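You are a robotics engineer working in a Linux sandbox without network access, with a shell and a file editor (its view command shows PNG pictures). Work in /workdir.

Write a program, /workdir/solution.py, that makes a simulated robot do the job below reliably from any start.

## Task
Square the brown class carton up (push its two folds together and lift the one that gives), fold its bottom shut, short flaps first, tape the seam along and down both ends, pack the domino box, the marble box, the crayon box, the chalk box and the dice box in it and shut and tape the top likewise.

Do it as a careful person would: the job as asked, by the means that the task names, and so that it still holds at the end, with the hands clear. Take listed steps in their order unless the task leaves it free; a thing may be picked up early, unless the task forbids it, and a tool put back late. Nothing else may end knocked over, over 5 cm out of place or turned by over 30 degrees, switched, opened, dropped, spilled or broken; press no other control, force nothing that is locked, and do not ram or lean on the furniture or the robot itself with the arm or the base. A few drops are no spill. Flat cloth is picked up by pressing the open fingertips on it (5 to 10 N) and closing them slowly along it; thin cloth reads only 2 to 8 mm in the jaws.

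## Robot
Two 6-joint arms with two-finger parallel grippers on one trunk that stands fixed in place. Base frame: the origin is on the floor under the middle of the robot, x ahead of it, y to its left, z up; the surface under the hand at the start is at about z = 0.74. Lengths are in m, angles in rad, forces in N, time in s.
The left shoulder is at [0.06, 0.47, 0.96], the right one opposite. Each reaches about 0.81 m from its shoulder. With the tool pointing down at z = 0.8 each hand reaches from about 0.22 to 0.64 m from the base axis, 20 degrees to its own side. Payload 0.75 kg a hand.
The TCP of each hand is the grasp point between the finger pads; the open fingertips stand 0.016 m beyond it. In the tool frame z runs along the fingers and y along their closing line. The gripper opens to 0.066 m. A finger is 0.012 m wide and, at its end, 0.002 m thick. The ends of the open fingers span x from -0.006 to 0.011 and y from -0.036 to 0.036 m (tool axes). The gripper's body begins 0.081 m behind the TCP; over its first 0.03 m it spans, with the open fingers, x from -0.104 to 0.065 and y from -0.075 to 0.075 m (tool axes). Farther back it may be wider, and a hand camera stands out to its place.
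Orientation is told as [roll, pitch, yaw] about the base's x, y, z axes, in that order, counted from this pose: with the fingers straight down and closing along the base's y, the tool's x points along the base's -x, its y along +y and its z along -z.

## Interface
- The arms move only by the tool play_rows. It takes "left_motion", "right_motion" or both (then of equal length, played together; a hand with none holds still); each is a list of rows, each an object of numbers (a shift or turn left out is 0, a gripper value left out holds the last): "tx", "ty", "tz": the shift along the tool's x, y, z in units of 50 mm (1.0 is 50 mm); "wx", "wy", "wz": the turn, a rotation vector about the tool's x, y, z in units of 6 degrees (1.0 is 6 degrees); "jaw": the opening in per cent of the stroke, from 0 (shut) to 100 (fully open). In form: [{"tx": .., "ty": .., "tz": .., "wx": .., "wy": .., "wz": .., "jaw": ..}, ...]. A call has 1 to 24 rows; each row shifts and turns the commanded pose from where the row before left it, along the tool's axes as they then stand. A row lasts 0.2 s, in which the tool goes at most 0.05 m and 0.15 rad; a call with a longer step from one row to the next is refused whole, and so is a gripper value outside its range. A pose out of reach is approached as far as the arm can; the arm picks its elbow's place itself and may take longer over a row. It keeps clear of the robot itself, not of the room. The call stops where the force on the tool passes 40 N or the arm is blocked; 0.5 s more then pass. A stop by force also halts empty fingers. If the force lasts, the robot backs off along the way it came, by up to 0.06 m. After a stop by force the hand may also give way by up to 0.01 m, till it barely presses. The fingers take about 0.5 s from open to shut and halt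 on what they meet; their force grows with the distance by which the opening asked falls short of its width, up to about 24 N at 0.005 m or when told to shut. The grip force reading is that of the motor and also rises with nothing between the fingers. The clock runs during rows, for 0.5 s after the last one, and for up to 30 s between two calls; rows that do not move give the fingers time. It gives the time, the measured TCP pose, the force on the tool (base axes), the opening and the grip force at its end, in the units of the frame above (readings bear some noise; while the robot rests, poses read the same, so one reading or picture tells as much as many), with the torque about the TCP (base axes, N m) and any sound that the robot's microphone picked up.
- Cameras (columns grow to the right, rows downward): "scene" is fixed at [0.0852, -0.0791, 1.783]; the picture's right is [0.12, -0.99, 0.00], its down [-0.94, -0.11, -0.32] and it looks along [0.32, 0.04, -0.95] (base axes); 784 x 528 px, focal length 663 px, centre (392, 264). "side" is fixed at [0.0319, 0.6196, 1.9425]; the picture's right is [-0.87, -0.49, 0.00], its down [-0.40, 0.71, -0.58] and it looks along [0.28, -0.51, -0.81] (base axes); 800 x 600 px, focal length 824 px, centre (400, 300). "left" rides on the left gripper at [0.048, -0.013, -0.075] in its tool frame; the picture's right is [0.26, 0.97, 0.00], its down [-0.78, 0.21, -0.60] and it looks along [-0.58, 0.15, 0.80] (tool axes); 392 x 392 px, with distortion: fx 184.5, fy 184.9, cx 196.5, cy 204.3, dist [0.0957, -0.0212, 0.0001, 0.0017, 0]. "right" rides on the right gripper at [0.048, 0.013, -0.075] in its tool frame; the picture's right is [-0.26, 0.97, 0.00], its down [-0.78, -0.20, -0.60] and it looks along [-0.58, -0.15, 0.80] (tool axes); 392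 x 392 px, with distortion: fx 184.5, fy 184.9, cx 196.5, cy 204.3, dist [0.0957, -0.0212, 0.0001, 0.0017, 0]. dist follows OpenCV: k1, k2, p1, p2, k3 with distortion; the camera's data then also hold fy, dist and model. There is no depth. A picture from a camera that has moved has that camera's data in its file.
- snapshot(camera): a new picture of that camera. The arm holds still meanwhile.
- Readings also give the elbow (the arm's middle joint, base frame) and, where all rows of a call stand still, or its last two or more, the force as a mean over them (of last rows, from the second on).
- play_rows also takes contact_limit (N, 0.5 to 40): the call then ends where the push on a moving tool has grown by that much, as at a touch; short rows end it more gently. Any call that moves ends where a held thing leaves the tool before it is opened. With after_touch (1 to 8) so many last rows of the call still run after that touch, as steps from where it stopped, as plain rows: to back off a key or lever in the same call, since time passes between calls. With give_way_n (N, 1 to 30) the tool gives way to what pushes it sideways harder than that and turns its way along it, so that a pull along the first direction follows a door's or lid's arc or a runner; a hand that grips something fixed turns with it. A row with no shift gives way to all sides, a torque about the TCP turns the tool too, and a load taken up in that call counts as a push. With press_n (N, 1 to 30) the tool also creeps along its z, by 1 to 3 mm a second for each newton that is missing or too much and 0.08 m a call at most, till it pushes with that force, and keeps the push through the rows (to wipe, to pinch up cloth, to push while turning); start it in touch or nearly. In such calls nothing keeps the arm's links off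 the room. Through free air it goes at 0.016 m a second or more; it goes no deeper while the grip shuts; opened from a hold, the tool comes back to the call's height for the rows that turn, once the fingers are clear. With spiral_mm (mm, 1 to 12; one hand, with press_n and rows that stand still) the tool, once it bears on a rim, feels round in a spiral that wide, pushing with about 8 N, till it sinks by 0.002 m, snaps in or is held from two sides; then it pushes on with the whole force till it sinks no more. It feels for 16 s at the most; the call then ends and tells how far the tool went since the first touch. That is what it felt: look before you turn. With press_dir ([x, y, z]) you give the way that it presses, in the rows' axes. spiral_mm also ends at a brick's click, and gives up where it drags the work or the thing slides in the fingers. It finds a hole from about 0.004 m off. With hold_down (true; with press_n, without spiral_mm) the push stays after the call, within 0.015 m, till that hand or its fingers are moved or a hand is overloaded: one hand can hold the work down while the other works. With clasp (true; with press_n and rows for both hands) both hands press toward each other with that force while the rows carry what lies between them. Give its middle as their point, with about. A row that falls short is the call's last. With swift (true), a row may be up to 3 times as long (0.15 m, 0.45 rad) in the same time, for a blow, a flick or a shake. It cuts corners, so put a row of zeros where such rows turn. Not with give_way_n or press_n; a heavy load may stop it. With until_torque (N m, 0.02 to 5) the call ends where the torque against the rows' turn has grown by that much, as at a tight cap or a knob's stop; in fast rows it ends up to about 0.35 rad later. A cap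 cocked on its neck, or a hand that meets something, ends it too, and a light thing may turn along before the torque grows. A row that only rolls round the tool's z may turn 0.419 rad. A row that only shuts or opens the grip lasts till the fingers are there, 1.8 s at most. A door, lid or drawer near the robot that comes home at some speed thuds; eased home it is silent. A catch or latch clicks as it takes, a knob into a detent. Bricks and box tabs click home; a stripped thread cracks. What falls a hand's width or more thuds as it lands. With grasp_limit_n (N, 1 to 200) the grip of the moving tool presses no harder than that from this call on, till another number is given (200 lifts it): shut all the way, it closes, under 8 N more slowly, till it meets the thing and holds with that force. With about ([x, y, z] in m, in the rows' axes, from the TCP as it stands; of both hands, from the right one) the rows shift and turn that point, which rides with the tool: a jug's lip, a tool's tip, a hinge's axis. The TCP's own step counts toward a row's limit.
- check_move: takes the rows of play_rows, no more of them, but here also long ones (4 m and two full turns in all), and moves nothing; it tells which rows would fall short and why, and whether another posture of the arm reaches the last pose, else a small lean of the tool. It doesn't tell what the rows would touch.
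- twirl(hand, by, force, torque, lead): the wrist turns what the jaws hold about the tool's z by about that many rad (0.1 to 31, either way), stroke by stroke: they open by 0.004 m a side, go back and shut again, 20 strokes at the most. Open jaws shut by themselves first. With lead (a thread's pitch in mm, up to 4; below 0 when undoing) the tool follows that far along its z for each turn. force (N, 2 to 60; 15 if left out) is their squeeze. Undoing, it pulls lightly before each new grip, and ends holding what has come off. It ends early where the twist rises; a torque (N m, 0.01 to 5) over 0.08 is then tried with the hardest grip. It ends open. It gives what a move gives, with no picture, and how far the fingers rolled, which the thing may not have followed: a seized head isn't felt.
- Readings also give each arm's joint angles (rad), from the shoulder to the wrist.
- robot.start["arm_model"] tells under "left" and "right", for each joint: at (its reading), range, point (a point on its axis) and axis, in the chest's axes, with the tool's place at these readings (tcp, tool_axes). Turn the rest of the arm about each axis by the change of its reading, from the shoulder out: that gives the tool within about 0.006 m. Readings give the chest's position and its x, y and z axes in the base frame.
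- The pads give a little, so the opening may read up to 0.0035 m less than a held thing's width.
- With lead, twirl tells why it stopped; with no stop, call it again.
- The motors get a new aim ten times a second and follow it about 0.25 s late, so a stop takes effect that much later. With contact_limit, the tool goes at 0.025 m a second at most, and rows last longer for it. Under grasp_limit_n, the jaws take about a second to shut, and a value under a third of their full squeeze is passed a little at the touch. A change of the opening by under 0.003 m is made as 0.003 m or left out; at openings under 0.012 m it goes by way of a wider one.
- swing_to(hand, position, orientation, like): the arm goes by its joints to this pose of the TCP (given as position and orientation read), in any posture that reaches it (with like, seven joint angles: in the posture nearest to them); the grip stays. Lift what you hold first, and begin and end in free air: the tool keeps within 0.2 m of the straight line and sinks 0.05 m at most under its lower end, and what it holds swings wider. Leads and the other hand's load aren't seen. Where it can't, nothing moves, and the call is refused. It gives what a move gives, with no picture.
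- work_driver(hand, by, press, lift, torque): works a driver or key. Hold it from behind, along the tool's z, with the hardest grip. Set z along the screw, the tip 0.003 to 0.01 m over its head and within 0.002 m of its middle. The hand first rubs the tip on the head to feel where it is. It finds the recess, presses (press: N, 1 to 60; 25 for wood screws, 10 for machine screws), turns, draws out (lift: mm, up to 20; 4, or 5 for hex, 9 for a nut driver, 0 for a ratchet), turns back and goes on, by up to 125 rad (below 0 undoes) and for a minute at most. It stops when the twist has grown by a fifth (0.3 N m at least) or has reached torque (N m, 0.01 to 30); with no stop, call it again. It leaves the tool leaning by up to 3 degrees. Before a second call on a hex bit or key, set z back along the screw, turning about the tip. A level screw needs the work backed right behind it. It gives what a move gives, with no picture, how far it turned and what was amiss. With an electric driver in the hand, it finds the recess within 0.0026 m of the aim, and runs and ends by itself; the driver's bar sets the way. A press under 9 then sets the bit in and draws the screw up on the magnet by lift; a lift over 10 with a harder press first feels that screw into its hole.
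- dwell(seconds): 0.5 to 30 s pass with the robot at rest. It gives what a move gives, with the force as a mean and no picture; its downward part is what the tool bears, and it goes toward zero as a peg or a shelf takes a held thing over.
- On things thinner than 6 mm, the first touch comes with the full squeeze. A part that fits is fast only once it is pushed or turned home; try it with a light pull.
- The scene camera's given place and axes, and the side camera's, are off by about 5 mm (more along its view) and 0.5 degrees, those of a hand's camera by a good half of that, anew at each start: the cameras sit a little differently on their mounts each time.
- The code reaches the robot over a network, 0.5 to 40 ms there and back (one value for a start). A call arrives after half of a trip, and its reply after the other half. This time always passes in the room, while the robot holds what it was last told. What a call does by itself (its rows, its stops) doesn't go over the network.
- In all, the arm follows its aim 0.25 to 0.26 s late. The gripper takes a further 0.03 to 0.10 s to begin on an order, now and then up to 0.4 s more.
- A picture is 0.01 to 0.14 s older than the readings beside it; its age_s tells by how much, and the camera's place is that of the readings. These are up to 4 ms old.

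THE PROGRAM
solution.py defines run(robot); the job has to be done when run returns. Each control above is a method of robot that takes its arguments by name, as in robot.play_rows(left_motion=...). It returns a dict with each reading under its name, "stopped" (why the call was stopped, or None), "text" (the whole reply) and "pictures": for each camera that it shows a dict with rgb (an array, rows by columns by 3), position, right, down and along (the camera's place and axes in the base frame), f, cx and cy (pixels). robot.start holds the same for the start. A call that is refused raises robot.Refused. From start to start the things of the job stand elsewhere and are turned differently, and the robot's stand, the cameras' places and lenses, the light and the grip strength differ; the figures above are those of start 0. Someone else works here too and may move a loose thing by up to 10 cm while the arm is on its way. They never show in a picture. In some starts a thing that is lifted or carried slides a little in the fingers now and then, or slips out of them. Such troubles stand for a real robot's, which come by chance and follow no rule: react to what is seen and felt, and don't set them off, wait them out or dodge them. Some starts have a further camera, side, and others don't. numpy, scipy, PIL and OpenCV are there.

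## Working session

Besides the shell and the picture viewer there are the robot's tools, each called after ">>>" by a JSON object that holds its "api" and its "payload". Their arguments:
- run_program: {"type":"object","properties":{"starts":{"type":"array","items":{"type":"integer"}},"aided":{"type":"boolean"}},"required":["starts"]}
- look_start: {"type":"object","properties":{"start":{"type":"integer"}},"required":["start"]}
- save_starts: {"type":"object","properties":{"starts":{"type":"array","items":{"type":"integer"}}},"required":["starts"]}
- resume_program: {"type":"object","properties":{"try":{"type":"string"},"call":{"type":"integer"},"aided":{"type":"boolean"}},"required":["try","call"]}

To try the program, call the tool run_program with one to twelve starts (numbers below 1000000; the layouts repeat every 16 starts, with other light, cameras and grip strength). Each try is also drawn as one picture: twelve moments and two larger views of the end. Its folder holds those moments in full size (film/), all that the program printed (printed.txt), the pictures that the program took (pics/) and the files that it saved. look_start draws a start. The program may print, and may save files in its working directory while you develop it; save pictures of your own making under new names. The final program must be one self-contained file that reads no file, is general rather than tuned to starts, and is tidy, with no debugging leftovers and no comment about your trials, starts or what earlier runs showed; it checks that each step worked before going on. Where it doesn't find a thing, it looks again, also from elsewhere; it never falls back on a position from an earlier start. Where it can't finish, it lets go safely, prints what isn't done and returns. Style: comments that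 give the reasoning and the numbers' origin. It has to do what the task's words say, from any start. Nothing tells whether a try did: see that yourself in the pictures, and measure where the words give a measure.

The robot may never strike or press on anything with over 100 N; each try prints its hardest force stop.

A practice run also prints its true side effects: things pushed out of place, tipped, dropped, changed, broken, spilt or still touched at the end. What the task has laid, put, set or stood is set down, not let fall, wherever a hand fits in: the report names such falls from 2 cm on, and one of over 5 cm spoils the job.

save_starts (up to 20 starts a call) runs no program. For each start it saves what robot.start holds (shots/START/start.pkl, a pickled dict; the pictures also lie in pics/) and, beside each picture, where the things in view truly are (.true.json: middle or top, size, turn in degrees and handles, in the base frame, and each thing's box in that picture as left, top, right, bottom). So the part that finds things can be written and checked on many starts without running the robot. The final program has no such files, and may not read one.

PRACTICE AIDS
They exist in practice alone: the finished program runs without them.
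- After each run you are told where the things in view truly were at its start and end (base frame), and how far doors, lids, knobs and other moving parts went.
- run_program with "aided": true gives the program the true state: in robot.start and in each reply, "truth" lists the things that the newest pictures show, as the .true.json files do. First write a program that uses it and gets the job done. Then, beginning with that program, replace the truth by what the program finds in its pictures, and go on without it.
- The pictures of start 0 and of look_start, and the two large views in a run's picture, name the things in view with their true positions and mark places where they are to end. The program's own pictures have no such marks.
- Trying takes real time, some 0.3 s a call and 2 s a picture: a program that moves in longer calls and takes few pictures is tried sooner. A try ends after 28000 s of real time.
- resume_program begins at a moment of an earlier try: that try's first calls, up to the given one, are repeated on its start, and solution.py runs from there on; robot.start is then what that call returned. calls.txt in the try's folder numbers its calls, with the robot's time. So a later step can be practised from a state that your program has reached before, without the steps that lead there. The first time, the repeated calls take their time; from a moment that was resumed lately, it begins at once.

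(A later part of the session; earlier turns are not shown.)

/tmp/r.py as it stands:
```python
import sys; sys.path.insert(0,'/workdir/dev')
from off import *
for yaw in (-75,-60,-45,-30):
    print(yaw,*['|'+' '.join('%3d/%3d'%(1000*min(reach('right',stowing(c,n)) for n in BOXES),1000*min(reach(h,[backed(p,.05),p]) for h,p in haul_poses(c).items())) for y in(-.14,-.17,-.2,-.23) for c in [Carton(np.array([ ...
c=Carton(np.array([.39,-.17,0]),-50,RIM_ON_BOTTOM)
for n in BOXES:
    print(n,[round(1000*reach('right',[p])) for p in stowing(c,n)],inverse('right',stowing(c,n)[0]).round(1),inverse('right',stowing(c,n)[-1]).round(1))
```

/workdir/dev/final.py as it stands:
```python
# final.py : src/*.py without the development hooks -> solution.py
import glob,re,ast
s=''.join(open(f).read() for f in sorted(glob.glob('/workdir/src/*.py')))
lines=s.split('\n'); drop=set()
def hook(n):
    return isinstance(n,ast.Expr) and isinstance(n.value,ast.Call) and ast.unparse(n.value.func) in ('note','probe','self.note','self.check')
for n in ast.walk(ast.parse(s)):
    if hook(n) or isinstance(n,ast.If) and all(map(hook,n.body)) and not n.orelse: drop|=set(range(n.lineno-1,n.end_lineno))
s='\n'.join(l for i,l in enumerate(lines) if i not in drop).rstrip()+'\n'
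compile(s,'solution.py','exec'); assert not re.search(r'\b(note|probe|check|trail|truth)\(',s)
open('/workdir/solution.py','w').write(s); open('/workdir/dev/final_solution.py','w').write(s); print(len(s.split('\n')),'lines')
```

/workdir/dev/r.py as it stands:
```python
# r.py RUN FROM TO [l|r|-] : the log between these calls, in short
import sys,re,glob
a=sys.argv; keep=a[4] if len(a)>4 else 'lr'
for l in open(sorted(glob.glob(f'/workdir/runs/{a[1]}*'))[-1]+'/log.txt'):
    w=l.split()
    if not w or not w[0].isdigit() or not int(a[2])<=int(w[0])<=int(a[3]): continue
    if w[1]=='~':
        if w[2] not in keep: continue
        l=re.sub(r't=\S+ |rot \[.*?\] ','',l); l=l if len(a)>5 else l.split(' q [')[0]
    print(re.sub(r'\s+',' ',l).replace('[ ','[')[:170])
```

```bash
cd /workdir; python3 dev/r.py 140 607 700 l | cut -c1-130 | head -18; python3 dev/r.py 140 607 700 - | tail -4;  python3 dev/final.py && python3 dev/lint.py; diff dev/final_v1_9of10.py solution.py
```

```text
607 box crayon [0.61 0.31 68. ] 0.441 
608 ~ l at [0.601 0.299 0.807] miss [-1 2 -3] bias [5 -1 4] F [0 -1 1] w 0.0660
609 ~ l at [0.6 0.299 0.804] miss [-1 1 0] bias [5 0 1] F [0 0 1] w 0.0660
610 ~ l at [0.606 0.297 0.778] miss [4 -1 4] bias [5 0 1] F [-2 1 0] w 0.0660
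610 strayed [-2.4 1.4 0.2] 
612 ~ l at [0.606 0.302 0.771] miss [1 5 2] bias [5 0 1] F [3 -2 9] w 0.0660
613 ~ l at [0.606 0.302 0.772] miss [1 5 1] bias [5 4 3] F [2 -3 7] w 0.0656
613 at box [0.001 0.005 0.001] [2.5 -3.2 6.7] 
614 ~ l at [0.606 0.302 0.772] miss [1 5 4] bias [5 4 3] F [3 -3 4] w 0.0656
615 ~ l at [0.606 0.303 0.773] miss [1 3 4] bias [5 4 3] F [5 -4 4] w 0.0558
616 ~ l at [0.605 0.313 0.9 ] miss [2 -7 23] bias [5 4 3] F [1 0 -3] w 0.0558
618 ~ l at [0.32 0.104 0.899] miss [3 -1 15] bias [0 0 0] F [2 -2 -1] w 0.0558
619 ~ l at [0.32 0.103 0.783] miss [3 0 2] bias [0 0 0] F [1 0 0] w 0.0558
620 ~ l at [0.321 0.103 0.781] miss [2 0 3] bias [2 0 2] F [0 -1 0] w 0.0558
621 ~ l at [0.323 0.104 0.782] miss [0 -1 3] bias [4 0 4] F [-1 1 -1] w 0.0558
622 ~ l at [0.324 0.104 0.766] miss [0 -1 -4] bias [4 0 4] F [-1 3 7] w 0.0558
623 ~ l at [0.324 0.104 0.766] miss [0 0 0] bias [0 0 4] F [3 -2 4] w 0.0558
624 ~ l at [0.321 0.105 0.764] miss [2 -2 1] bias [0 0 4] F [1 -1 0] w 0.0656
654 box crayon [0.44 -0.174 134. ] 0.461 
654 packed [-0. -0.002 0. ] 
657 fit C(0.368,-0.161 y-46.6 c90 L0 R-3 N-10 F-13) 0.725 0.041 
657 #### end 2 
2509 lines
unused arg room_behind floor 1967
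unused arg room floor 1992
unused arg room floor 2029
unread attrs []
long [(756, 148), (890, 146), (961, 147), (1090, 150), (1431, 153), (2016, 146), (2245, 153), (2455, 154)]
2509
2248a2249,2255
>     @staticmethod
>     def spots(name):
>         """Places for a box on the table between the hands, the handiest first."""
>         grid = itertools.product(np.arange(0.25, 0.56, 0.01), np.arange(-0.08, 0.16, 0.01), range(0, 211, 10))
>         return (Block(np.array([x, y, TABLE + BOXES[name][2]]), yaw, *BOXES[name])
>                 for x, y, yaw in sorted(grid, key=lambda g: np.hypot(g[0] - 0.31, g[1] - 0.08) + abs(g[2] - 70) / 1500))
> 
2251,2252d2257
<         size = BOXES[name]
< 
2261,2264c2266
<         grid = itertools.product(np.arange(0.25, 0.56, 0.01), np.arange(-0.08, 0.16, 0.01), range(0, 211, 10))
<         spots = (Block(np.array([x, y, TABLE + size[2]]), yaw, *size)
<                  for x, y, yaw in sorted(grid, key=lambda g: np.hypot(g[0] - 0.31, g[1] - 0.08) + abs(g[2] - 70) / 1500))
<         spot = roomiest(spots, room, f'hand the {name} box over', enough=0.021)
---
>         spot = roomiest(self.spots(name), room, f'hand the {name} box over', enough=0.021)
2266a2269,2298
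>     def lay_flat(self, hand, name, grip):
>         """The box in the fingers is on its side. It is stood on a free part of the table, where a finger pushes it over,
>         9 mm under its top: up to 20 mm of the way are the open finger's play, and after 26 mm more the box tips."""
>         arms, (_, width, height) = self.arms, BOXES[name]
> 
>         def plan(spot, side):
>             out = side * way(spot.yaw + 90)
>             stood = replace(spot, top=spot.top - (width + height) / 2 * out)
>             held = box_grip(stood, 1, *grip[1:3])
>             pushing = shifted(held, (width - height + 0.01) * Z)
>             return stood, held, pushing, shifted(pushing, 0.06 * out)
> 
>         def room(option, floor):
>             def rooms():
>                 stood, *poses = plan(*option)
>                 yield from (self.room_for_box(box, [name]) for box in (option[0], stood))
>                 yield from (self.room_at_box(hand, name, pose, floor) for pose in poses)
>             return least_of(rooms(), floor)
> 
>         spot, side = roomiest(((spot, side) for spot in self.spots(name) for side in (1, -1)), room, f'lay the {name} box flat', enough=0.015)
>         _, held, pushing, pushed = plan(spot, side)
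>         self.lower(hand, held)
>         self.things[name] = spot
>         arms.go(hand, pushing, step=0.015)
>         arms.settle(hand, rounds=2)
>         arms.go(hand, pushed, step=0.008)
>         self.rise_from_box(hand)
>         self.park(hand)
>         self.find_box(name)
> 
2299c2331
<         Returns False if the box turns out to be elsewhere."""
---
>         Returns False if the box turns out to be elsewhere, or has had to be laid flat."""
2327a2360,2362
>         for _ in range(2):
>             if arms.force(hand)[2] > 5.5:      # a fingertip that bears on the board would drag it along and roll the box over
>                 arms.shift(hand, 0.003 * Z)
2329c2364,2365
<         if not -0.006 < arms.width(hand) - box.width < 0.009:      # the pads give, and a tilted hand reads more
---
>         on_side = abs(arms.width(hand) - box.height) < 0.004
>         if not (on_side or -0.006 < arms.width(hand) - box.width < 0.009):      # the pads give, and a tilted hand reads more
2333c2369,2371
<         return True
---
>         if on_side:
>             self.lay_flat(hand, name, grip)
>         return not on_side
2335c2373,2374
<     def set_down(self, hand, pose):
---
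>     def lower(self, hand, pose):
>         """Bring the box in the fingers down until it stands, and let go."""
2342a2382,2384
> 
>     def rise_from_box(self, hand):
>         arms = self.arms
2344a2387,2390
> 
>     def set_down(self, hand, pose):
>         self.lower(hand, pose)
>         self.rise_from_box(hand)
```

```bash
cd /workdir && cp solution.py dev/final_v2.py && cp -r src dev/src_ctx22 && md5sum solution.py
```

```text
5255931267937a3a39b8b0eb86623b97  solution.py
```

>>> {"api": "run_program", "payload": {"starts": [96,97,98,99,100,101,102,103,104,105]}}

```text
start 96: the program ran to its end; ended at 1983 s after 1120 calls; force stops 0; side effects: none; picture: runs/141_start96/film.png
truly, at the start (base frame, m): brown class carton middle [0.387, -0.092, 0.742], turned -76.0 degrees; domino box middle [0.543, 0.148, 0.767], turned 0.0 degrees; brown class carton inside top [0.344, -0.103, 0.828], turned -76.0 degrees; marble box middle [0.41, 0.13, 0.768], turned -7.0 degrees; crayon box middle [0.422, 0.299, 0.763], turned -5.0 degrees; chalk box middle [0.549, 0.248, 0.762], turned 2.0 degrees; dice box middle [0.419, 0.213, 0.765], turned -1.0 degrees; brown class carton left bottom flap middle [0.292, -0.079, 0.749], turned to 0.0 degrees (shut 90.0, open 0.0); brown class carton left wall middle [0.379, -0.058, 0.749], turned to 2.0 degrees (shut 90.0, open 0.0); brown class carton front bottom flap middle [0.296, -0.114, 0.742], turned to 0.0 degrees (shut 90.0, open 0.0); brown class carton left top flap middle [0.466, -0.036, 0.749], turned to 0.0 degrees (shut 90.0, open 0.0); brown class carton front top flap middle [0.479, -0.07, 0.742], turned to 0.0 degrees (shut 90.0, open 0.0); brown class carton back bottom flap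 middle [0.337, -0.279, 0.752], turned to 0.0 degrees (shut 90.0, open 0.0); brown class carton back wall middle [0.428, -0.257, 0.752], turned to 178.0 degrees (shut 90.0, open 0.0); brown class carton back top flap middle [0.519, -0.234, 0.752], turned to 0.0 degrees (shut 90.0, open 0.0); goods board middle [0.485, 0.211, 0.744], turned -93.0 degrees
truly, at the end (base frame, m): brown class carton middle [0.422, -0.097, 0.792], turned -47.0 degrees; domino box middle [0.419, -0.168, 0.765], turned 133.0 degrees; brown class carton inside top [0.358, -0.156, 0.748], turned -47.0 degrees; marble box middle [0.375, -0.239, 0.766], turned 132.0 degrees; crayon box middle [0.29, -0.149, 0.761], turned 133.0 degrees; chalk box middle [0.35, -0.086, 0.76], turned -49.0 degrees; dice box middle [0.3, -0.155, 0.791], turned -49.0 degrees; blue tape gun middle [0.449, -0.548, 0.769], turned 11.0 degrees
truly, parts that move: brown class carton left bottom flap turns from 90 (shut) to 0 (open) degrees: 0 at the start, -3.2 to 126.7 on the way, 89.7 at the end; brown class carton left wall turns from 90 (shut) to 0 (open) degrees: 2 at the start, 2 to 135 on the way, 89.1 at the end; brown class carton front bottom flap turns from 90 (shut) to 0 (open) degrees: 0 at the start, -29.4 to 90.3 on the way, 90 at the end; brown class carton left top flap turns from 90 (shut) to 0 (open) degrees: 0 at the start, -1.4 to 109.2 on the way, 90 at the end; brown class carton front top flap turns from 90 (shut) to 0 (open) degrees: 0 at the start, -24.8 to 90.3 on the way, 90.3 at the end; brown class carton back bottom flap turns from 90 (shut) to 0 (open) degrees: 0 at the start, -29.1 to 90.3 on the way, 90 at the end; brown class carton back wall turns from 90 (shut) to 0 (open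) degrees: 178 at the start, 45 to 178 on the way, 90.9 at the end; brown class carton back top flap turns from 90 (shut) to 0 (open) degrees: 0 at the start, -31.3 to 90.3 on the way, 90.2 at the end
The carton is packed and taped.

start 97: the program ran to its end; ended at 2127 s after 1262 calls; force stops 1, the hardest at 40 N; side effects: none; picture: runs/141_start97/film.png
truly, at the start (base frame, m): brown class carton middle [0.468, -0.177, 0.742], turned -106.0 degrees; domino box middle [0.64, 0.069, 0.767], turned -27.0 degrees; brown class carton inside top [0.426, -0.165, 0.828], turned -106.0 degrees; marble box middle [0.512, 0.112, 0.768], turned -34.0 degrees; crayon box middle [0.599, 0.259, 0.763], turned -32.0 degrees; chalk box middle [0.69, 0.156, 0.762], turned -25.0 degrees; dice box middle [0.558, 0.183, 0.765], turned -28.0 degrees; brown class carton back bottom flap middle [0.331, -0.315, 0.752], turned to 0.0 degrees (shut 90.0, open 0.0); brown class carton front bottom flap middle [0.378, -0.152, 0.742], turned to 0.0 degrees (shut 90.0, open 0.0); brown class carton back wall middle [0.422, -0.341, 0.752], turned to 178.0 degrees (shut 90.0, open 0.0); brown class carton left bottom flap middle [0.392, -0.119, 0.749], turned to 0.0 degrees (shut 90.0, open 0.0); brown class carton left wall middle [0.478, -0.144, 0.749], turned to 2.0 degrees (shut 90.0, open 0.0); brown class carton back top flap middle [0.512, -0.367, 0.752], turned to 0.0 degrees (shut 90.0, open 0.0); brown class carton front top flap middle [0.559, -0.203, 0.742], turned to 0.0 degrees (shut 90.0, open 0.0); brown class carton left top flap middle [0.565, -0.169, 0.749], turned to 0.0 degrees (shut 90.0, open 0.0); blue tape gun middle [0.556, -0.557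, 0.769], turned 17.0 degrees
truly, at the end (base frame, m): brown class carton middle [0.423, -0.098, 0.792], turned -46.0 degrees; domino box middle [0.423, -0.166, 0.765], turned 132.0 degrees; brown class carton inside top [0.36, -0.158, 0.748], turned -46.0 degrees; marble box middle [0.38, -0.242, 0.766], turned 133.0 degrees; crayon box middle [0.295, -0.153, 0.761], turned -45.0 degrees; chalk box middle [0.347, -0.094, 0.76], turned -48.0 degrees; dice box middle [0.302, -0.157, 0.791], turned -47.0 degrees
truly, parts that move: brown class carton back bottom flap turns from 90 (shut) to 0 (open) degrees: 0 at the start, -28.4 to 90.3 on the way, 90 at the end; brown class carton front bottom flap turns from 90 (shut) to 0 (open) degrees: 0 at the start, -23.1 to 90.3 on the way, 90 at the end; brown class carton back wall turns from 90 (shut) to 0 (open) degrees: 178 at the start, 45 to 178 on the way, 92.1 at the end; brown class carton left bottom flap turns from 90 (shut) to 0 (open) degrees: 0 at the start, -11.1 to 125.8 on the way, 89.7 at the end; brown class carton left wall turns from 90 (shut) to 0 (open) degrees: 2 at the start, 2 to 135 on the way, 87.9 at the end; brown class carton back top flap turns from 90 (shut) to 0 (open) degrees: 0 at the start, -25.9 to 90.3 on the way, 89.9 at the end; brown class carton front top flap turns from 90 (shut) to 0 (open) degrees: 0 at the start, -25.6 to 90.3 on the way, 90.3 at the end; brown class carton left top flap turns from 90 (shut) to 0 (open) degrees: 0 at the start, -1 to 109.9 on the way, 90 at the end
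Trying to shut the bottom and tape one half of it: the end of the carton has got out of the gun's reach.
Trying to shut the top and tape one half of it: the end of the carton has got out of the gun's reach.
The carton is packed and taped.

start 98: the program ran to its end; ended at 2046 s after 1297 calls; force stops 0; side effects: none; picture: runs/141_start98/film.png
truly, at the start (base frame, m): brown class carton middle [0.398, -0.166, 0.742], turned -92.0 degrees; domino box middle [0.423, 0.085, 0.767], turned -89.0 degrees; brown class carton inside top [0.354, -0.165, 0.828], turned -92.0 degrees; marble box middle [0.402, 0.218, 0.768], turned -96.0 degrees; crayon box middle [0.572, 0.209, 0.763], turned -94.0 degrees; chalk box middle [0.523, 0.081, 0.762], turned -87.0 degrees; dice box middle [0.486, 0.21, 0.765], turned -90.0 degrees; brown class carton front bottom flap middle [0.304, -0.163, 0.742], turned to 0.0 degrees (shut 90.0, open 0.0); brown class carton left wall middle [0.399, -0.131, 0.749], turned to 2.0 degrees (shut 90.0, open 0.0); brown class carton left bottom flap middle [0.309, -0.128, 0.749], turned to 0.0 degrees (shut 90.0, open 0.0); brown class carton back wall middle [0.392, -0.336, 0.752], turned to 178.0 degrees (shut 90.0, open 0.0); brown class carton back bottom flap middle [0.298, -0.333, 0.752], turned to 0.0 degrees (shut 90.0, open 0.0); goods board middle [0.485, 0.144, 0.744], turned 178.0 degrees; brown class carton front top flap middle [0.492, -0.17, 0.742], turned to 0.0 degrees (shut 90.0, open 0.0); brown class carton left top flap middle [0.489, -0.134, 0.749], turned to 0.0 degrees (shut 90.0, open 0.0); brown class carton back top flap middle [0.486, -0.339, 0.752], turned to 0.0 degrees (shut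 90.0, open 0.0)
truly, at the end (base frame, m): brown class carton middle [0.427, -0.094, 0.792], turned -47.0 degrees; domino box middle [0.424, -0.16, 0.765], turned 133.0 degrees; brown class carton inside top [0.363, -0.153, 0.748], turned -47.0 degrees; marble box middle [0.38, -0.234, 0.766], turned 133.0 degrees; crayon box middle [0.295, -0.141, 0.761], turned -47.0 degrees; chalk box middle [0.348, -0.085, 0.76], turned -49.0 degrees; dice box middle [0.3, -0.148, 0.791], turned -48.0 degrees
truly, parts that move: brown class carton front bottom flap turns from 90 (shut) to 0 (open) degrees: 0 at the start, -25.7 to 90.3 on the way, 90 at the end; brown class carton left wall turns from 90 (shut) to 0 (open) degrees: 2 at the start, 2 to 135 on the way, 89.2 at the end; brown class carton left bottom flap turns from 90 (shut) to 0 (open) degrees: 0 at the start, -7.1 to 127.1 on the way, 89.7 at the end; brown class carton back wall turns from 90 (shut) to 0 (open) degrees: 178 at the start, 45 to 178 on the way, 90.8 at the end; brown class carton back bottom flap turns from 90 (shut) to 0 (open) degrees: 0 at the start, -27.4 to 90.3 on the way, 90 at the end; brown class carton front top flap turns from 90 (shut) to 0 (open) degrees: 0 at the start, -21.9 to 90.3 on the way, 90.3 at the end; brown class carton left top flap turns from 90 (shut) to 0 (open) degrees: 0 at the start, -1.2 to 106.8 on the way, 90 at the end; brown class carton back top flap turns from 90 (shut) to 0 (open) degrees: 0 at the start, -30.6 to 90.3 on the way, 90.2 at the end
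Trying to shut the top and tape one half of it: the end of the carton has got out of the gun's reach.
The carton is packed and taped.

start 99: the program ran to its end; ended at 2320 s after 1384 calls; force stops 0; side effects: none; picture: runs/141_start99/film.png
truly, at the start (base frame, m): brown class carton middle [0.429, -0.06, 0.742], turned -119.0 degrees; domino box middle [0.53, 0.341, 0.767], turned 161.0 degrees; brown class carton inside top [0.39, -0.038, 0.828], turned -119.0 degrees; marble box middle [0.662, 0.316, 0.768], turned 154.0 degrees; crayon box middle [0.597, 0.159, 0.763], turned 156.0 degrees; chalk box middle [0.493, 0.248, 0.762], turned 163.0 degrees; dice box middle [0.627, 0.239, 0.765], turned 160.0 degrees; brown class carton back bottom flap middle [0.263, -0.162, 0.752], turned to 0.0 degrees (shut 90.0, open 0.0); brown class carton back wall middle [0.345, -0.208, 0.752], turned to 178.0 degrees (shut 90.0, open 0.0); brown class carton front bottom flap middle [0.347, -0.014, 0.742], turned to 0.0 degrees (shut 90.0, open 0.0); brown class carton left bottom flap middle [0.367, 0.014, 0.749], turned to 0.0 degrees (shut 90.0, open 0.0); brown class carton right bottom flap middle [0.25, -0.195, 0.745], turned to -0.0 degrees (shut 90.0, open 0.0); brown class carton left wall middle [0.446, -0.03, 0.749], turned to 2.0 degrees (shut 90.0, open 0.0); brown class carton back top flap middle [0.427, -0.254, 0.752], turned to 0.0 degrees (shut 90.0, open 0.0); brown class carton front top flap middle [0.51, -0.106, 0.742], turned to 0.0 degrees (shut 90.0, open 0.0); brown class carton left top flap middle [0.524, -0.074, 0.749], turned to 0.0 degrees (shut 90.0, open 0.0)
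truly, at the end (base frame, m): brown class carton middle [0.417, -0.099, 0.792], turned -45.0 degrees; domino box middle [0.419, -0.163, 0.765], turned 133.0 degrees; brown class carton inside top [0.355, -0.16, 0.748], turned -45.0 degrees; marble box middle [0.372, -0.232, 0.766], turned -46.0 degrees; crayon box middle [0.284, -0.143, 0.761], turned 135.0 degrees; chalk box middle [0.344, -0.084, 0.76], turned 135.0 degrees; dice box middle [0.293, -0.15, 0.791], turned 135.0 degrees
truly, parts that move: brown class carton back bottom flap turns from 90 (shut) to 0 (open) degrees: 0 at the start, -31.8 to 90.3 on the way, 90 at the end; brown class carton back wall turns from 90 (shut) to 0 (open) degrees: 178 at the start, 45 to 178 on the way, 88.7 at the end; brown class carton front bottom flap turns from 90 (shut) to 0 (open) degrees: 0 at the start, -23.2 to 90.3 on the way, 90 at the end; brown class carton left bottom flap turns from 90 (shut) to 0 (open) degrees: 0 at the start, -7 to 126.8 on the way, 89.7 at the end; brown class carton right bottom flap turns from 90 (shut) to 0 (open) degrees: -0 at the start, -3.9 to 116.2 on the way, 89.7 at the end; brown class carton left wall turns from 90 (shut) to 0 (open) degrees: 2 at the start, 2 to 135 on the way, 91.3 at the end; brown class carton back top flap turns from 90 (shut) to 0 (open) degrees: 0 at the start, -30.3 to 90.3 on the way, 90.1 at the end; brown class carton front top flap turns from 90 (shut) to 0 (open) degrees: 0 at the start, -25.6 to 90.2 on the way, 90.2 at the end
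Trying to square the carton up: the fingers have climbed onto the fold.
Trying to pack the marble box: stopped in row 5 (left hand): the held thing left the tool; the commanded pose is now the measured one.
Trying to pack the chalk box: the chalk box is not in the fingers.
Trying to shut the top and tape one half of it: the end of the carton has got out of the gun's reach.
Trying to shut the top and tape one half of it: stopped in row 8 (right hand): the held thing left the tool; the commanded pose is now the measured one.
The carton is packed and taped.

start 100: the program ran to its end; ended at 2808 s after 1730 calls; force stops 0; side effects: none; picture: runs/141_start100/film.png
truly, at the start (base frame, m): brown class carton middle [0.433, -0.124, 0.742], turned -82.0 degrees; domino box middle [0.551, 0.311, 0.767], turned 123.0 degrees; brown class carton inside top [0.389, -0.131, 0.828], turned -82.0 degrees; marble box middle [0.641, 0.21, 0.768], turned 116.0 degrees; crayon box middle [0.493, 0.126, 0.763], turned 118.0 degrees; chalk box middle [0.465, 0.26, 0.762], turned 125.0 degrees; dice box middle [0.566, 0.171, 0.765], turned 122.0 degrees; brown class carton front bottom flap middle [0.34, -0.137, 0.742], turned to 0.0 degrees (shut 90.0, open 0.0); brown class carton left bottom flap middle [0.339, -0.102, 0.749], turned to 0.0 degrees (shut 90.0, open 0.0); brown class carton left wall middle [0.428, -0.089, 0.749], turned to 2.0 degrees (shut 90.0, open 0.0); brown class carton back bottom flap middle [0.364, -0.306, 0.752], turned to 0.0 degrees (shut 90.0, open 0.0); brown class carton back wall middle [0.457, -0.292, 0.752], turned to 178.0 degrees (shut 90.0, open 0.0); brown class carton left top flap middle [0.517, -0.077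, 0.749], turned to 0.0 degrees (shut 90.0, open 0.0); brown class carton front top flap middle [0.526, -0.111, 0.742], turned to 0.0 degrees (shut 90.0, open 0.0); brown class carton back top flap middle [0.55, -0.279, 0.752], turned to 0.0 degrees (shut 90.0, open 0.0); goods board middle [0.531, 0.227, 0.744], turned 30.0 degrees
truly, at the end (base frame, m): brown class carton middle [0.433, -0.105, 0.792], turned -48.0 degrees; domino box middle [0.428, -0.161, 0.765], turned -50.0 degrees; brown class carton inside top [0.368, -0.163, 0.748], turned -48.0 degrees; marble box middle [0.384, -0.235, 0.766], turned -48.0 degrees; crayon box middle [0.3, -0.143, 0.761], turned 132.0 degrees; dice box middle [0.308, -0.148, 0.791], turned 132.0 degrees
truly, parts that move: brown class carton front bottom flap turns from 90 (shut) to 0 (open) degrees: 0 at the start, -22.3 to 90.3 on the way, 90 at the end; brown class carton left bottom flap turns from 90 (shut) to 0 (open) degrees: 0 at the start, -8.3 to 125.4 on the way, 89.7 at the end; brown class carton left wall turns from 90 (shut) to 0 (open) degrees: 2 at the start, 2 to 135 on the way, 90.4 at the end; brown class carton back bottom flap turns from 90 (shut) to 0 (open) degrees: 0 at the start, -29.6 to 90.3 on the way, 90 at the end; brown class carton back wall turns from 90 (shut) to 0 (open) degrees: 178 at the start, 45 to 178 on the way, 89.6 at the end; brown class carton left top flap turns from 90 (shut) to 0 (open) degrees: 0 at the start, -1.4 to 110.4 on the way, 90 at the end; brown class carton front top flap turns from 90 (shut) to 0 (open) degrees: 0 at the start, -20.2 to 90.3 on the way, 90.3 at the end; brown class carton back top flap turns from 90 (shut) to 0 (open) degrees: 0 at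 the start, -31.4 to 90.3 on the way, 90.2 at the end
Trying to shut the bottom and tape one half of it: the tape does not reach down the end.
Trying to tape the other half of the bottom: the tape does not reach down the end.
Trying to tape the other half of the bottom: the tape does not reach down the end.
The carton is packed and taped.

start 101: the program ran to its end; ended at 959 s after 487 calls; force stops 0; side effects: none; picture: runs/141_start101/film.png
truly, at the start (base frame, m): brown class carton middle [0.368, -0.253, 0.742], turned -68.0 degrees; domino box middle [0.436, 0.147, 0.767], turned -155.0 degrees; brown class carton inside top [0.327, -0.27, 0.828], turned -68.0 degrees; marble box middle [0.549, 0.22, 0.768], turned -162.0 degrees; crayon box middle [0.61, 0.061, 0.763], turned -160.0 degrees; chalk box middle [0.473, 0.054, 0.762], turned -153.0 degrees; dice box middle [0.576, 0.14, 0.765], turned -156.0 degrees; brown class carton left wall middle [0.355, -0.221, 0.749], turned to 2.0 degrees (shut 90.0, open 0.0); brown class carton left bottom flap middle [0.272, -0.255, 0.749], turned to 0.0 degrees (shut 90.0, open 0.0); brown class carton front bottom flap middle [0.281, -0.289, 0.742], turned to 0.0 degrees (shut 90.0, open 0.0); brown class carton left top flap middle [0.438, -0.187, 0.749], turned to 0.0 degrees (shut 90.0, open 0.0); brown class carton front top flap middle [0.455, -0.218, 0.742], turned to 0.0 degrees (shut 90.0, open 0.0); brown class carton back wall middle [0.432, -0.411, 0.752], turned to 178.0 degrees (shut 90.0, open 0.0); brown class carton back bottom flap middle [0.345, -0.446, 0.752], turned to 0.0 degrees (shut 90.0, open 0.0); brown class carton back top flap middle [0.519, -0.375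, 0.752], turned to 0.0 degrees (shut 90.0, open 0.0); goods board middle [0.516, 0.114, 0.744], turned 112.0 degrees
truly, at the end (base frame, m): brown class carton middle [0.313, -0.215, 0.876], turned -45.0 degrees; domino box middle [0.435, 0.157, 0.767], turned -157.0 degrees; brown class carton inside top [0.374, -0.154, 0.921], turned -45.0 degrees; marble box middle [0.55, 0.226, 0.768], turned -165.0 degrees; crayon box middle [0.605, 0.065, 0.763], turned -163.0 degrees; chalk box middle [0.465, 0.069, 0.762], turned -163.0 degrees; dice box middle [0.574, 0.146, 0.765], turned -159.0 degrees
truly, parts that move: brown class carton left wall turns from 90 (shut) to 0 (open) degrees: 2 at the start, 2 to 135 on the way, 90.9 at the end; brown class carton left bottom flap turns from 90 (shut) to 0 (open) degrees: 0 at the start, -1.6 to 125.7 on the way, 90 at the end; brown class carton front bottom flap turns from 90 (shut) to 0 (open) degrees: 0 at the start, -24.9 to 90.3 on the way, 90.2 at the end; brown class carton left top flap turns from 90 (shut) to 0 (open) degrees: 0 at the start, -1.4 to 1.3 on the way, -0.5 at the end; brown class carton front top flap turns from 90 (shut) to 0 (open) degrees: 0 at the start, 0 to 5.1 on the way, 1.9 at the end; brown class carton back wall turns from 90 (shut) to 0 (open) degrees: 178 at the start, 45 to 178 on the way, 89.1 at the end; brown class carton back bottom flap turns from 90 (shut) to 0 (open) degrees: 0 at the start, -30.8 to 90.3 on the way, 90.2 at the end; brown class carton back top flap turns from 90 (shut) to 0 (open) degrees: 0 at the start, -3.1 to 17.4 on the way, 6.3 at the end
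Trying to shut the bottom and tape one half of it: stopped in row 2 (right hand): the held thing left the tool; the commanded pose is now the measured one.
Trying to shut the bottom and tape one half of it: the tape gun is not to be seen.
Trying to shut the bottom and tape one half of it: the tape gun is not to be seen.
Trying to shut the bottom and tape one half of it: the tape gun is not to be seen.
Trying to shut the bottom and tape one half of it: the tape gun is not to be seen.
Trying to shut the bottom and tape one half of it: the tape gun is not to be seen.
Trying to shut the bottom and tape one half of it: the tape gun is not to be seen.
Trying to shut the bottom and tape one half of it: the tape gun is not to be seen.
Trying to shut the bottom and tape one half of it: the tape gun is not to be seen.
Not done: shut the bottom and tape one half of it; turn the carton round; tape the other half of the bottom; turn the carton over; pack the domino box; pack the marble box; pack the crayon box; pack the chalk box; pack the dice box; shut the top and tape one half of it; turn the carton round; tape the other half of the top; put the tape gun back.

start 102: the program ran to its end; ended at 1883 s after 1093 calls; force stops 0; side effects: none; picture: runs/141_start102/film.png
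truly, at the start (base frame, m): brown class carton middle [0.427, -0.073, 0.742], turned -87.0 degrees; domino box middle [0.507, 0.305, 0.767], turned 164.0 degrees; brown class carton inside top [0.382, -0.075, 0.828], turned -87.0 degrees; marble box middle [0.64, 0.286, 0.768], turned 157.0 degrees; crayon box middle [0.582, 0.126, 0.763], turned 159.0 degrees; chalk box middle [0.474, 0.211, 0.762], turned 166.0 degrees; dice box middle [0.609, 0.208, 0.765], turned 163.0 degrees; brown class carton left bottom flap middle [0.335, -0.043, 0.749], turned to 0.0 degrees (shut 90.0, open 0.0); brown class carton front bottom flap middle [0.333, -0.078, 0.742], turned to 0.0 degrees (shut 90.0, open 0.0); brown class carton left wall middle [0.425, -0.038, 0.749], turned to 2.0 degrees (shut 90.0, open 0.0); brown class carton back bottom flap middle [0.342, -0.248, 0.752], turned to 0.0 degrees (shut 90.0, open 0.0); brown class carton back wall middle [0.435, -0.243, 0.752], turned to 178.0 degrees (shut 90.0, open 0.0); brown class carton left top flap middle [0.515, -0.034, 0.749], turned to 0.0 degrees (shut 90.0, open 0.0); brown class carton front top flap middle [0.521, -0.069, 0.742], turned to 0.0 degrees (shut 90.0, open 0.0); brown class carton back top flap middle [0.529, -0.238, 0.752], turned to 0.0 degrees (shut 90.0, open 0.0)
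truly, at the end (base frame, m): brown class carton middle [0.433, -0.108, 0.792], turned -52.0 degrees; domino box middle [0.421, -0.174, 0.765], turned 128.0 degrees; brown class carton inside top [0.364, -0.161, 0.748], turned -52.0 degrees; marble box middle [0.373, -0.243, 0.766], turned -50.0 degrees; crayon box middle [0.298, -0.144, 0.761], turned 131.0 degrees; chalk box middle [0.364, -0.089, 0.76], turned 127.0 degrees; dice box middle [0.305, -0.148, 0.791], turned 129.0 degrees
truly, parts that move: brown class carton left bottom flap turns from 90 (shut) to 0 (open) degrees: 0 at the start, -9.4 to 127.4 on the way, 89.7 at the end; brown class carton front bottom flap turns from 90 (shut) to 0 (open) degrees: 0 at the start, -26.2 to 90.3 on the way, 90 at the end; brown class carton left wall turns from 90 (shut) to 0 (open) degrees: 2 at the start, 2 to 135 on the way, 90.9 at the end; brown class carton back bottom flap turns from 90 (shut) to 0 (open) degrees: 0 at the start, -28.6 to 90.3 on the way, 90 at the end; brown class carton back wall turns from 90 (shut) to 0 (open) degrees: 178 at the start, 45 to 178 on the way, 89.1 at the end; brown class carton left top flap turns from 90 (shut) to 0 (open) degrees: 0 at the start, -1.4 to 107.7 on the way, 90 at the end; brown class carton front top flap turns from 90 (shut) to 0 (open) degrees: 0 at the start, -21.6 to 90.3 on the way, 90.3 at the end; brown class carton back top flap turns from 90 (shut) to 0 (open) degrees: 0 at the start, -30.4 to 90.3 on the way, 89.9 at the end
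The carton is packed and taped.

start 103: the program ran to its end; ended at 1851 s after 1075 calls; force stops 0; side effects: none; picture: runs/141_start103/film.png
truly, at the start (base frame, m): brown class carton middle [0.358, -0.093, 0.742], turned -81.0 degrees; domino box middle [0.428, 0.225, 0.767], turned -107.0 degrees; brown class carton inside top [0.314, -0.1, 0.828], turned -81.0 degrees; marble box middle [0.449, 0.358, 0.768], turned -114.0 degrees; crayon box middle [0.608, 0.298, 0.763], turned -112.0 degrees; chalk box middle [0.522, 0.191, 0.762], turned -105.0 degrees; dice box middle [0.527, 0.326, 0.765], turned -108.0 degrees; brown class carton left wall middle [0.353, -0.058, 0.749], turned to 2.0 degrees (shut 90.0, open 0.0); brown class carton left bottom flap middle [0.264, -0.072, 0.749], turned to 0.0 degrees (shut 90.0, open 0.0); brown class carton front bottom flap middle [0.265, -0.107, 0.742], turned to 0.0 degrees (shut 90.0, open 0.0); brown class carton left top flap middle [0.442, -0.045, 0.749], turned to 0.0 degrees (shut 90.0, open 0.0); brown class carton front top flap middle [0.451, -0.079, 0.742], turned to 0.0 degrees (shut 90.0, open 0.0); brown class carton back wall middle [0.384, -0.261, 0.752], turned to 178.0 degrees (shut 90.0, open 0.0); brown class carton back bottom flap middle [0.291, -0.275, 0.752], turned to 0.0 degrees (shut 90.0, open 0.0); brown class carton back top flap middle [0.476, -0.247, 0.752], turned to 0.0 degrees (shut 90.0, open 0.0)
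truly, at the end (base frame, m): brown class carton middle [0.425, -0.104, 0.792], turned -49.0 degrees; domino box middle [0.422, -0.173, 0.765], turned 131.0 degrees; brown class carton inside top [0.36, -0.161, 0.748], turned -49.0 degrees; marble box middle [0.376, -0.244, 0.766], turned 132.0 degrees; crayon box middle [0.291, -0.151, 0.761], turned 129.0 degrees; chalk box middle [0.352, -0.092, 0.76], turned -49.0 degrees; dice box middle [0.299, -0.156, 0.791], turned -48.0 degrees
truly, parts that move: brown class carton left wall turns from 90 (shut) to 0 (open) degrees: 2 at the start, 2 to 135 on the way, 88.4 at the end; brown class carton left bottom flap turns from 90 (shut) to 0 (open) degrees: 0 at the start, -5.3 to 125.8 on the way, 89.7 at the end; brown class carton front bottom flap turns from 90 (shut) to 0 (open) degrees: 0 at the start, -24.4 to 90.3 on the way, 90 at the end; brown class carton left top flap turns from 90 (shut) to 0 (open) degrees: 0 at the start, -1.5 to 109.1 on the way, 90 at the end; brown class carton front top flap turns from 90 (shut) to 0 (open) degrees: 0 at the start, -25.2 to 90.3 on the way, 90.2 at the end; brown class carton back wall turns from 90 (shut) to 0 (open) degrees: 178 at the start, 45 to 178 on the way, 91.6 at the end; brown class carton back bottom flap turns from 90 (shut) to 0 (open) degrees: 0 at the start, -32.9 to 90.3 on the way, 90 at the end; brown class carton back top flap turns from 90 (shut) to 0 (open) degrees: 0 at the start, -31.2 to 90.3 on the way, 90 at the end
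Trying to pack the domino box: stopped in row 7 (right hand): the held thing left the tool; the commanded pose is now the measured one.
The carton is packed and taped.

start 104: the program ran to its end; ended at 2022 s after 1147 calls; force stops 0; side effects: none; picture: runs/141_start104/film.png
truly, at the start (base frame, m): brown class carton middle [0.438, -0.16, 0.742], turned -100.0 degrees; domino box middle [0.448, 0.252, 0.767], turned 175.0 degrees; brown class carton inside top [0.394, -0.152, 0.828], turned -100.0 degrees; marble box middle [0.583, 0.259, 0.768], turned 168.0 degrees; crayon box middle [0.556, 0.091, 0.763], turned 170.0 degrees; chalk box middle [0.434, 0.153, 0.762], turned 177.0 degrees; dice box middle [0.567, 0.176, 0.765], turned 174.0 degrees; brown class carton left bottom flap middle [0.355, -0.11, 0.749], turned to 0.0 degrees (shut 90.0, open 0.0); brown class carton front bottom flap middle [0.345, -0.144, 0.742], turned to 0.0 degrees (shut 90.0, open 0.0); brown class carton left wall middle [0.444, -0.125, 0.749], turned to 2.0 degrees (shut 90.0, open 0.0); brown class carton back bottom flap middle [0.316, -0.311, 0.752], turned to 0.0 degrees (shut 90.0, open 0.0); brown class carton left top flap middle [0.533, -0.141, 0.749], turned to 0.0 degrees (shut 90.0, open 0.0); brown class carton back wall middle [0.409, -0.327, 0.752], turned to 178.0 degrees (shut 90.0, open 0.0); brown class carton front top flap middle [0.53, -0.176, 0.742], turned to 0.0 degrees (shut 90.0, open 0.0); brown class carton right bottom flap middle [0.314, -0.347, 0.745], turned to -0.0 degrees (shut 90.0, open 0.0); brown class carton right wall middle [0.403, -0.362, 0.745], turned to 2.0 degrees (shut 90.0, open 0.0)
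truly, at the end (base frame, m): brown class carton middle [0.433, -0.101, 0.792], turned -47.0 degrees; domino box middle [0.434, -0.166, 0.765], turned 132.0 degrees; brown class carton inside top [0.37, -0.16, 0.748], turned -47.0 degrees; marble box middle [0.385, -0.237, 0.766], turned -46.0 degrees; crayon box middle [0.3, -0.15, 0.761], turned 133.0 degrees; chalk box middle [0.357, -0.082, 0.76], turned 133.0 degrees; dice box middle [0.308, -0.15, 0.791], turned 133.0 degrees
truly, parts that move: brown class carton left bottom flap turns from 90 (shut) to 0 (open) degrees: 0 at the start, -4.3 to 126.2 on the way, 89.7 at the end; brown class carton front bottom flap turns from 90 (shut) to 0 (open) degrees: 0 at the start, -28.6 to 90.3 on the way, 90 at the end; brown class carton left wall turns from 90 (shut) to 0 (open) degrees: 2 at the start, 2 to 135 on the way, 91.4 at the end; brown class carton back bottom flap turns from 90 (shut) to 0 (open) degrees: 0 at the start, -29.6 to 90.3 on the way, 90 at the end; brown class carton left top flap turns from 90 (shut) to 0 (open) degrees: 0 at the start, -1.4 to 109.6 on the way, 90 at the end; brown class carton back wall turns from 90 (shut) to 0 (open) degrees: 178 at the start, 45 to 178 on the way, 88.6 at the end; brown class carton front top flap turns from 90 (shut) to 0 (open) degrees: 0 at the start, -24.1 to 90.3 on the way, 90.3 at the end; brown class carton right bottom flap turns from 90 (shut) to 0 (open) degrees: -0 at the start, -3.4 to 116.7 on the way, 89.7 at the end
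Trying to square the carton up: the carton has not opened.
The carton is packed and taped.

start 105: the program ran to its end; ended at 2114 s after 1191 calls; force stops 0; side effects: none; picture: runs/141_start105/film.png
truly, at the start (base frame, m): brown class carton middle [0.41, -0.146, 0.742], turned -70.0 degrees; domino box middle [0.448, 0.272, 0.767], turned 131.0 degrees; brown class carton inside top [0.368, -0.161, 0.828], turned -70.0 degrees; marble box middle [0.55, 0.184, 0.768], turned 124.0 degrees; crayon box middle [0.414, 0.081, 0.763], turned 126.0 degrees; chalk box middle [0.369, 0.21, 0.762], turned 133.0 degrees; dice box middle [0.481, 0.135, 0.765], turned 130.0 degrees; brown class carton left wall middle [0.399, -0.113, 0.749], turned to 2.0 degrees (shut 90.0, open 0.0); brown class carton left bottom flap middle [0.314, -0.144, 0.749], turned to 0.0 degrees (shut 90.0, open 0.0); brown class carton front bottom flap middle [0.322, -0.178, 0.742], turned to 0.0 degrees (shut 90.0, open 0.0); brown class carton left top flap middle [0.483, -0.083, 0.749], turned to 0.0 degrees (shut 90.0, open 0.0); brown class carton back wall middle [0.467, -0.307, 0.752], turned to 178.0 degrees (shut 90.0, open 0.0); brown class carton front top flap middle [0.499, -0.115, 0.742], turned to 0.0 degrees (shut 90.0, open 0.0); brown class carton back bottom flap middle [0.379, -0.338, 0.752], turned to 0.0 degrees (shut 90.0, open 0.0); brown class carton right wall middle [0.479, -0.34, 0.745], turned to 2.0 degrees (shut 90.0, open 0.0); brown class carton right bottom flap middle [0.394, -0.37, 0.745], turned to -0.0 degrees (shut 90.0, open 0.0)
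truly, at the end (base frame, m): brown class carton middle [0.437, -0.103, 0.792], turned -47.0 degrees; domino box middle [0.434, -0.168, 0.765], turned 132.0 degrees; brown class carton inside top [0.374, -0.163, 0.748], turned -47.0 degrees; marble box middle [0.388, -0.238, 0.766], turned -46.0 degrees; crayon box middle [0.305, -0.153, 0.761], turned 132.0 degrees; chalk box middle [0.362, -0.089, 0.76], turned -48.0 degrees; dice box middle [0.309, -0.156, 0.791], turned 134.0 degrees; blue tape gun middle [0.417, -0.555, 0.769], turned 28.0 degrees
truly, parts that move: brown class carton left wall turns from 90 (shut) to 0 (open) degrees: 2 at the start, 2 to 135 on the way, 91.4 at the end; brown class carton left bottom flap turns from 90 (shut) to 0 (open) degrees: 0 at the start, -7.7 to 125.7 on the way, 89.7 at the end; brown class carton front bottom flap turns from 90 (shut) to 0 (open) degrees: 0 at the start, -24.6 to 90.3 on the way, 90 at the end; brown class carton left top flap turns from 90 (shut) to 0 (open) degrees: 0 at the start, -0.5 to 110.9 on the way, 89.9 at the end; brown class carton back wall turns from 90 (shut) to 0 (open) degrees: 178 at the start, 45 to 178 on the way, 88.6 at the end; brown class carton front top flap turns from 90 (shut) to 0 (open) degrees: 0 at the start, -21.9 to 90.3 on the way, 90.2 at the end; brown class carton back bottom flap turns from 90 (shut) to 0 (open) degrees: 0 at the start, -28.9 to 90.3 on the way, 90 at the end; brown class carton right wall turns from 90 (shut) to 0 (open) degrees: 2 at the start, 2 to 135 on the way, 91.4 at the end
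Trying to shut the top and tape one half of it: the end of the carton has got out of the gun's reach.
The carton is packed and taped.
```

```bash
cd /workdir; python3 dev/ends.py '141_start*'; cp v/m.png v/ends141.png; ls runs/141_start101/pics | grep png | tr '\n' ' '; grep snapshot runs/141_start101/calls.txt | awk '{printf "%s(%s) ",$1,$2}'; sed -n '/def find_gun/,/def room_behind/p;/def ready_gun/,/def seam_taped/p' src/40_job.py; sed -n '/def gun_in/,$p' src/32_eyes.py | head -120; grep -n "def search" -A26 src/32_eyes.py
```

```text
000_left.png 000_right.png 000_scene.png 000_side.png 002_scene.png 005_left.png 007_left.png 010_left.png 012_left.png 015_left.png 018_left.png 022_left.png 025_left.png 030_right.png 033_right.png 037_right.png 040_right.png 042_right.png 050_right.png 052_right.png 055_right.png 059_scene.png 060_scene.png 079_scene.png 100_scene.png 162_scene.png 183_scene.png 198_scene.png 213_scene.png 240_scene.png 257_scene.png 300_scene.png 324_scene.png 327_right.png 331_right.png 434_scene.png 436_right.png 439_right.png 443_right.png 446_scene.png 448_right.png 451_right.png 455_right.png 458_scene.png 460_right.png 463_right.png 467_right.png 470_scene.png 472_right.png 475_right.png 479_right.png 482_scene.png 484_right.png 487_right.png 491_right.png 494_scene.png 496_right.png 499_right.png 503_right.png 506_scene.png 508_right.png 511_right.png 515_right.png 518_scene.png 520_right.png 523_right.png 527_right.png 2(4.6) 4(10.3) 6(14.9) 8(17.1) 10(21.6) 12(24.0) 14(29.2) 17(38.0) 19(41.0) 23(50.5) 25(52.9) 28(60.0) 30(63.6) 32(66.6) 37(84.2) 39(86.8) 41(90.2) 44(97.8) 45(99.4) 61(126.2) 79(153.4) 135(232.7) 154(281.6) 168(304.0) 182(326.9) 207(396.5) 223(453.5) 264(517.6) 287(554.6) 290(562.3) 294(567.1) 392(724.1) 394(726.7) 397(734.0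) 401(746.7) 404(753.8) 406(756.0) 409(763.2) 413(776.1) 416(783.1) 418(785.3) 421(792.5) 425(805.2) 428(812.2) 430(814.5) 433(821.6) 437(834.3) 440(841.5) 442(843.7) 445(851.0) 449(863.8) 452(870.8) 454(873.1) 457(880.4) 461(893.1) 464(900.5) 466(902.7) 469(910.1) 473(922.8) 476(929.8) 478(932.1) 481(939.2) 485(951.9)     def find_gun(self, views=()):
        """If it is far from where it was last seen and has not been touched since, someone has given it a new place."""
        last, home = self.gun, self.gun_home
        gun = self.gun = views and self.eyes.gun_in(views, last) or self.eyes.gun()
        if not home:
            self.gun_home = gun
        elif last and not gun.near(last, 0.025, 15):
            self.gun_home = Gun(home.handle + gun.handle - last.handle, home.yaw + gun.yaw - last.yaw)
        self.things.update(gun.blocks())
        return gun

    def room_behind(self, gun, floor=None):
    def ready_gun(self):
        """A gun that has fallen, or lies too near the deck, is first laid where it can be taken."""
        self.bring_gun(self.gun_rest, lambda gun: gun.near(self.gun_rest(), 0.08, 30) and self.room_behind(gun) > 0.008)

    def return_gun(self):
        self.bring_gun(lambda: self.gun_home, lambda gun: gun.near(self.gun_home, 0.03, 20))

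    def put_gun_back(self):
        arms, path = self.arms, self.way_to(self.gun_rest())
        arms.travel({'right': path[0]}, step=0.035)
        arms.follow({'right': path[1:-3]})
        arms.correct('right')
        arms.follow({'right': path[-3:-1]})
        arms.settle('right', rounds=3)
        arms.go('right', shifted(path[-1], 0.002 * Z), step=0.01)
        arms.let_go({'right': 90})
        self.load = None
        arms.follow({'right': path[-2::-1]})

    def tape_half(self):
        """From the middle along the seam and down the right end, while the left hand holds the carton and its flaps."""
        self.ready_gun()
        self.shut()
        if gun_room(self.carton, END, 0) < 0.02:
            raise Snag('the end of the carton has got out of the gun\'s reach')
        self.take_gun()
        taper = Taper(self.arms, self.carton)
        taper.draw(-0.02)
        self.carton = self.carton.folded(90, *SIDES)
        self.note('seam', taper.side, taper.level)
        taper.end(*self.stroke)
        taper.fly((0.16, 0.05, 90), (0.1, 0.1, 66))
        self.put_gun_back()
        self.unload('left')
        self.withdraw('left', by=0.08)
        self.park()
        self.find_gun()
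        self.carton = self.eyes.carton(self.carton)
        if not self.seam_taped()[6:].all():
            raise Snag('the tape has a gap')
        poses = (end_viewing_pose(self.carton, skew) for skew in (0, -15, -30, -45))
        self.arms.travel({'right': roomiest(poses, lambda pose, floor: reach('right', [pose]), 'look at the end')})
        taped = self.eyes.view('right').taped(self.carton, END, (-0.011, -0.03, -0.048))
        self.park('right')
        if not taped.all():
            self.stroke = np.clip(self.stroke + (0.005, -0.005) * ~taped[::2], -0.05, 0.007)
            raise Snag('the tape does not reach down the end')

    def seam_taped(self):
    def gun_in(self, views, near=None):
        sights = [(view, view.colour('chalk') - view.colour('table', 'card')) for view in views]

        def fit(side):
            """The gun, and the shares of its handle and its reel that show."""
            def gun(values):
                return Gun(level(values) + Z * (TABLE + GUN_THICK / 2), values[2], side)

            starts = [(*(spot - back * way(yaw))[:2], yaw) for spot in self.gun_spots(views, Gun.RESTS[side][1])
                      for yaw in range(-180, 180, 15) for back in (0, 0.13)] + ([(*near.handle[:2], near.yaw)] if near else [])
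            reels = [(view, view.colour('chalk' if abs(side) == 1 else 'tape') - view.colour('table')) for view in views]
            values, share = match(sights, lambda v: gun(v).shape()[:1], starts, (0.01, 0.01, 6),
                                  lambda v: sum(view.cover(evidence, gun(v).shape()[1:])[0] for view, evidence in reels))
            if not share:
                return None, 0, 0
            return gun(values), share, max(np.divide(*view.cover(evidence > 0, gun(values).shape()[1:])) for view, evidence in reels)

        found, handle, reel = fit(1)
        note('gun', found, handle, reel)
        # The picture's edge may cut the handle off. The hub then tells that the reel is up, and is not to be taken for a handle.
        if reel > 0.3 and handle > (0.35 if reel > 0.8 else 0.6):
            return found
        for sides in [] if reel > 0.3 and len(views) == 1 else [(-1,), (0, 2)]:
            found, handle, reel = max(map(fit, sides), key=lambda each: each[1] + each[2])
            note('gun', found, handle, reel)
            # In these rests the frame hides half of the handle from above, and three quarters on a slant.
            if reel > 0.3 and handle > (0.2 if len(views) > 1 and reel > 0.8 else 0.42):
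                return found
        return None

    def gun(self):
        """A gun that has fallen may lie at the picture's edge: the hand then looks at what shows of it."""
        spots = self.gun_spots([self.view()]) or [(0.42, -0.6, TABLE)]
        return self.search('the tape gun', self.gun_in, 'right', np.median(spots, axis=0))

    @staticmethod
    def box_in(views, name, floor, where, near=None):
        """The box whose foot is at the height floor(place), at a place that where(place) allows. Its label is white."""
        size = BOXES[name]

        def box(values):
            return Block(level(values) + Z * (floor(level(values)) + size[2]), values[2], *size)

        spots = [spot for view in views for spot in view.blobs(name, near.top[2] if near else TABLE + size[2]) if where(spot)]
        starts = [(*spot[:2], yaw) for spot in spots for yaw in range(0, 180, 20)] + ([(*near.top[:2], near.yaw)] if near else [])
        sights = [(view, np.where(view.colour(name), 1, 0.4 * view.white() - 0.6 * view.colour('card', 'table'))) for view in views]
        values, share = match(sights, lambda v: box(v).shape(), starts, (0.008, 0.008, 8))
        note('box', name, values, share)
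        return box(values) if share > 0.1 else None

    @staticmethod
    def board_in(views, boxes, blank):
        """The board is brown as the carton is, and the boxes stand on it."""
        def board(values):
            return Block(level(values) + Z * (TABLE + BOARD[2]), values[2], *BOARD)

        sights = [(view, (view.colour('card') + view.mask([box.shape()[0] for box in boxes])).clip(0, 1) * (1 - view.mask(blank.shape()))
                   - view.colour('table')) for view in views]
        middle = np.mean([box.top for box in boxes], axis=0)
        values, share = match(sights, lambda v: board(v).shape(), [(*middle[:2], yaw) for yaw in range(0, 180, 15)], (0.015, 0.015, 6))
        note('board', values, share)
        return board(values) if share > 0.6 else None

    def goods(self, blank):
        def find(views):
            found = {name: self.box_in(views, name, lambda place: TABLE + BOARD[2], lambda place: 0.2 < place[0] < 0.8 and -0.2 < place[1] < 0.7)
                     for name in BOXES}
            found['board'] = all(found.values()) and self.board_in(views, list(found.values()), blank)
            return found if all(found.values()) else None

        return self.search('one of the boxes', find, 'left', np.array([0.48, 0.2, TABLE]))
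263:    def search(self, what, find, hand, near, above=0.88):
264-        """find(views) gives a thing or None. The scene camera is asked first, and then the hand looks from two sides."""
265-        views = [self.view()]
266-        found = find(views)
267-        if found is None and hand:
268-            found = find(views + [view for view, _ in self.tour(hand, viewpoints(hand, near, 3, above))])
269-        if found is None:
270-            raise Snag(f'{what} is not to be seen')
271-        return found
272-
273-    def calibrate(self):
274-        """The joints' readings are off by up to 7 degrees, which puts the tape gun's roller 3 cm from where it is read.
275-        The offsets do not change, and eight views of the flat carton from each hand give them to about 0.3 degrees."""
276-        for _ in range(3):
277-            blank = self.blank()
278-            shots = {hand: self.tour(hand, viewpoints(hand, blank.at(WIDTH / 2), 8)) for hand in HANDS}
279-            if np.linalg.norm(self.blank().footprint() - blank.footprint(), axis=1).max() > 0.008:
280-                continue        # it has been moved meanwhile
281-            blank, fixed, offsets, mounts, miss = calibrate(blank, self.view(), shots, self.mounts)
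282-            note('calibrated', blank, miss, *[np.degrees(offsets[hand]) for hand in HANDS], *[mounts[hand][0] * 1000 for hand in HANDS])
283-            if miss < 1:
284-                self.fixed, self.mounts, self.latest = fixed, mounts, (None, None)
285-                for hand in HANDS:
286-                    self.arms.offsets[hand] += offsets[hand]
287-                return
288-        raise Snag('the cameras and the arms do not agree')
289-
```

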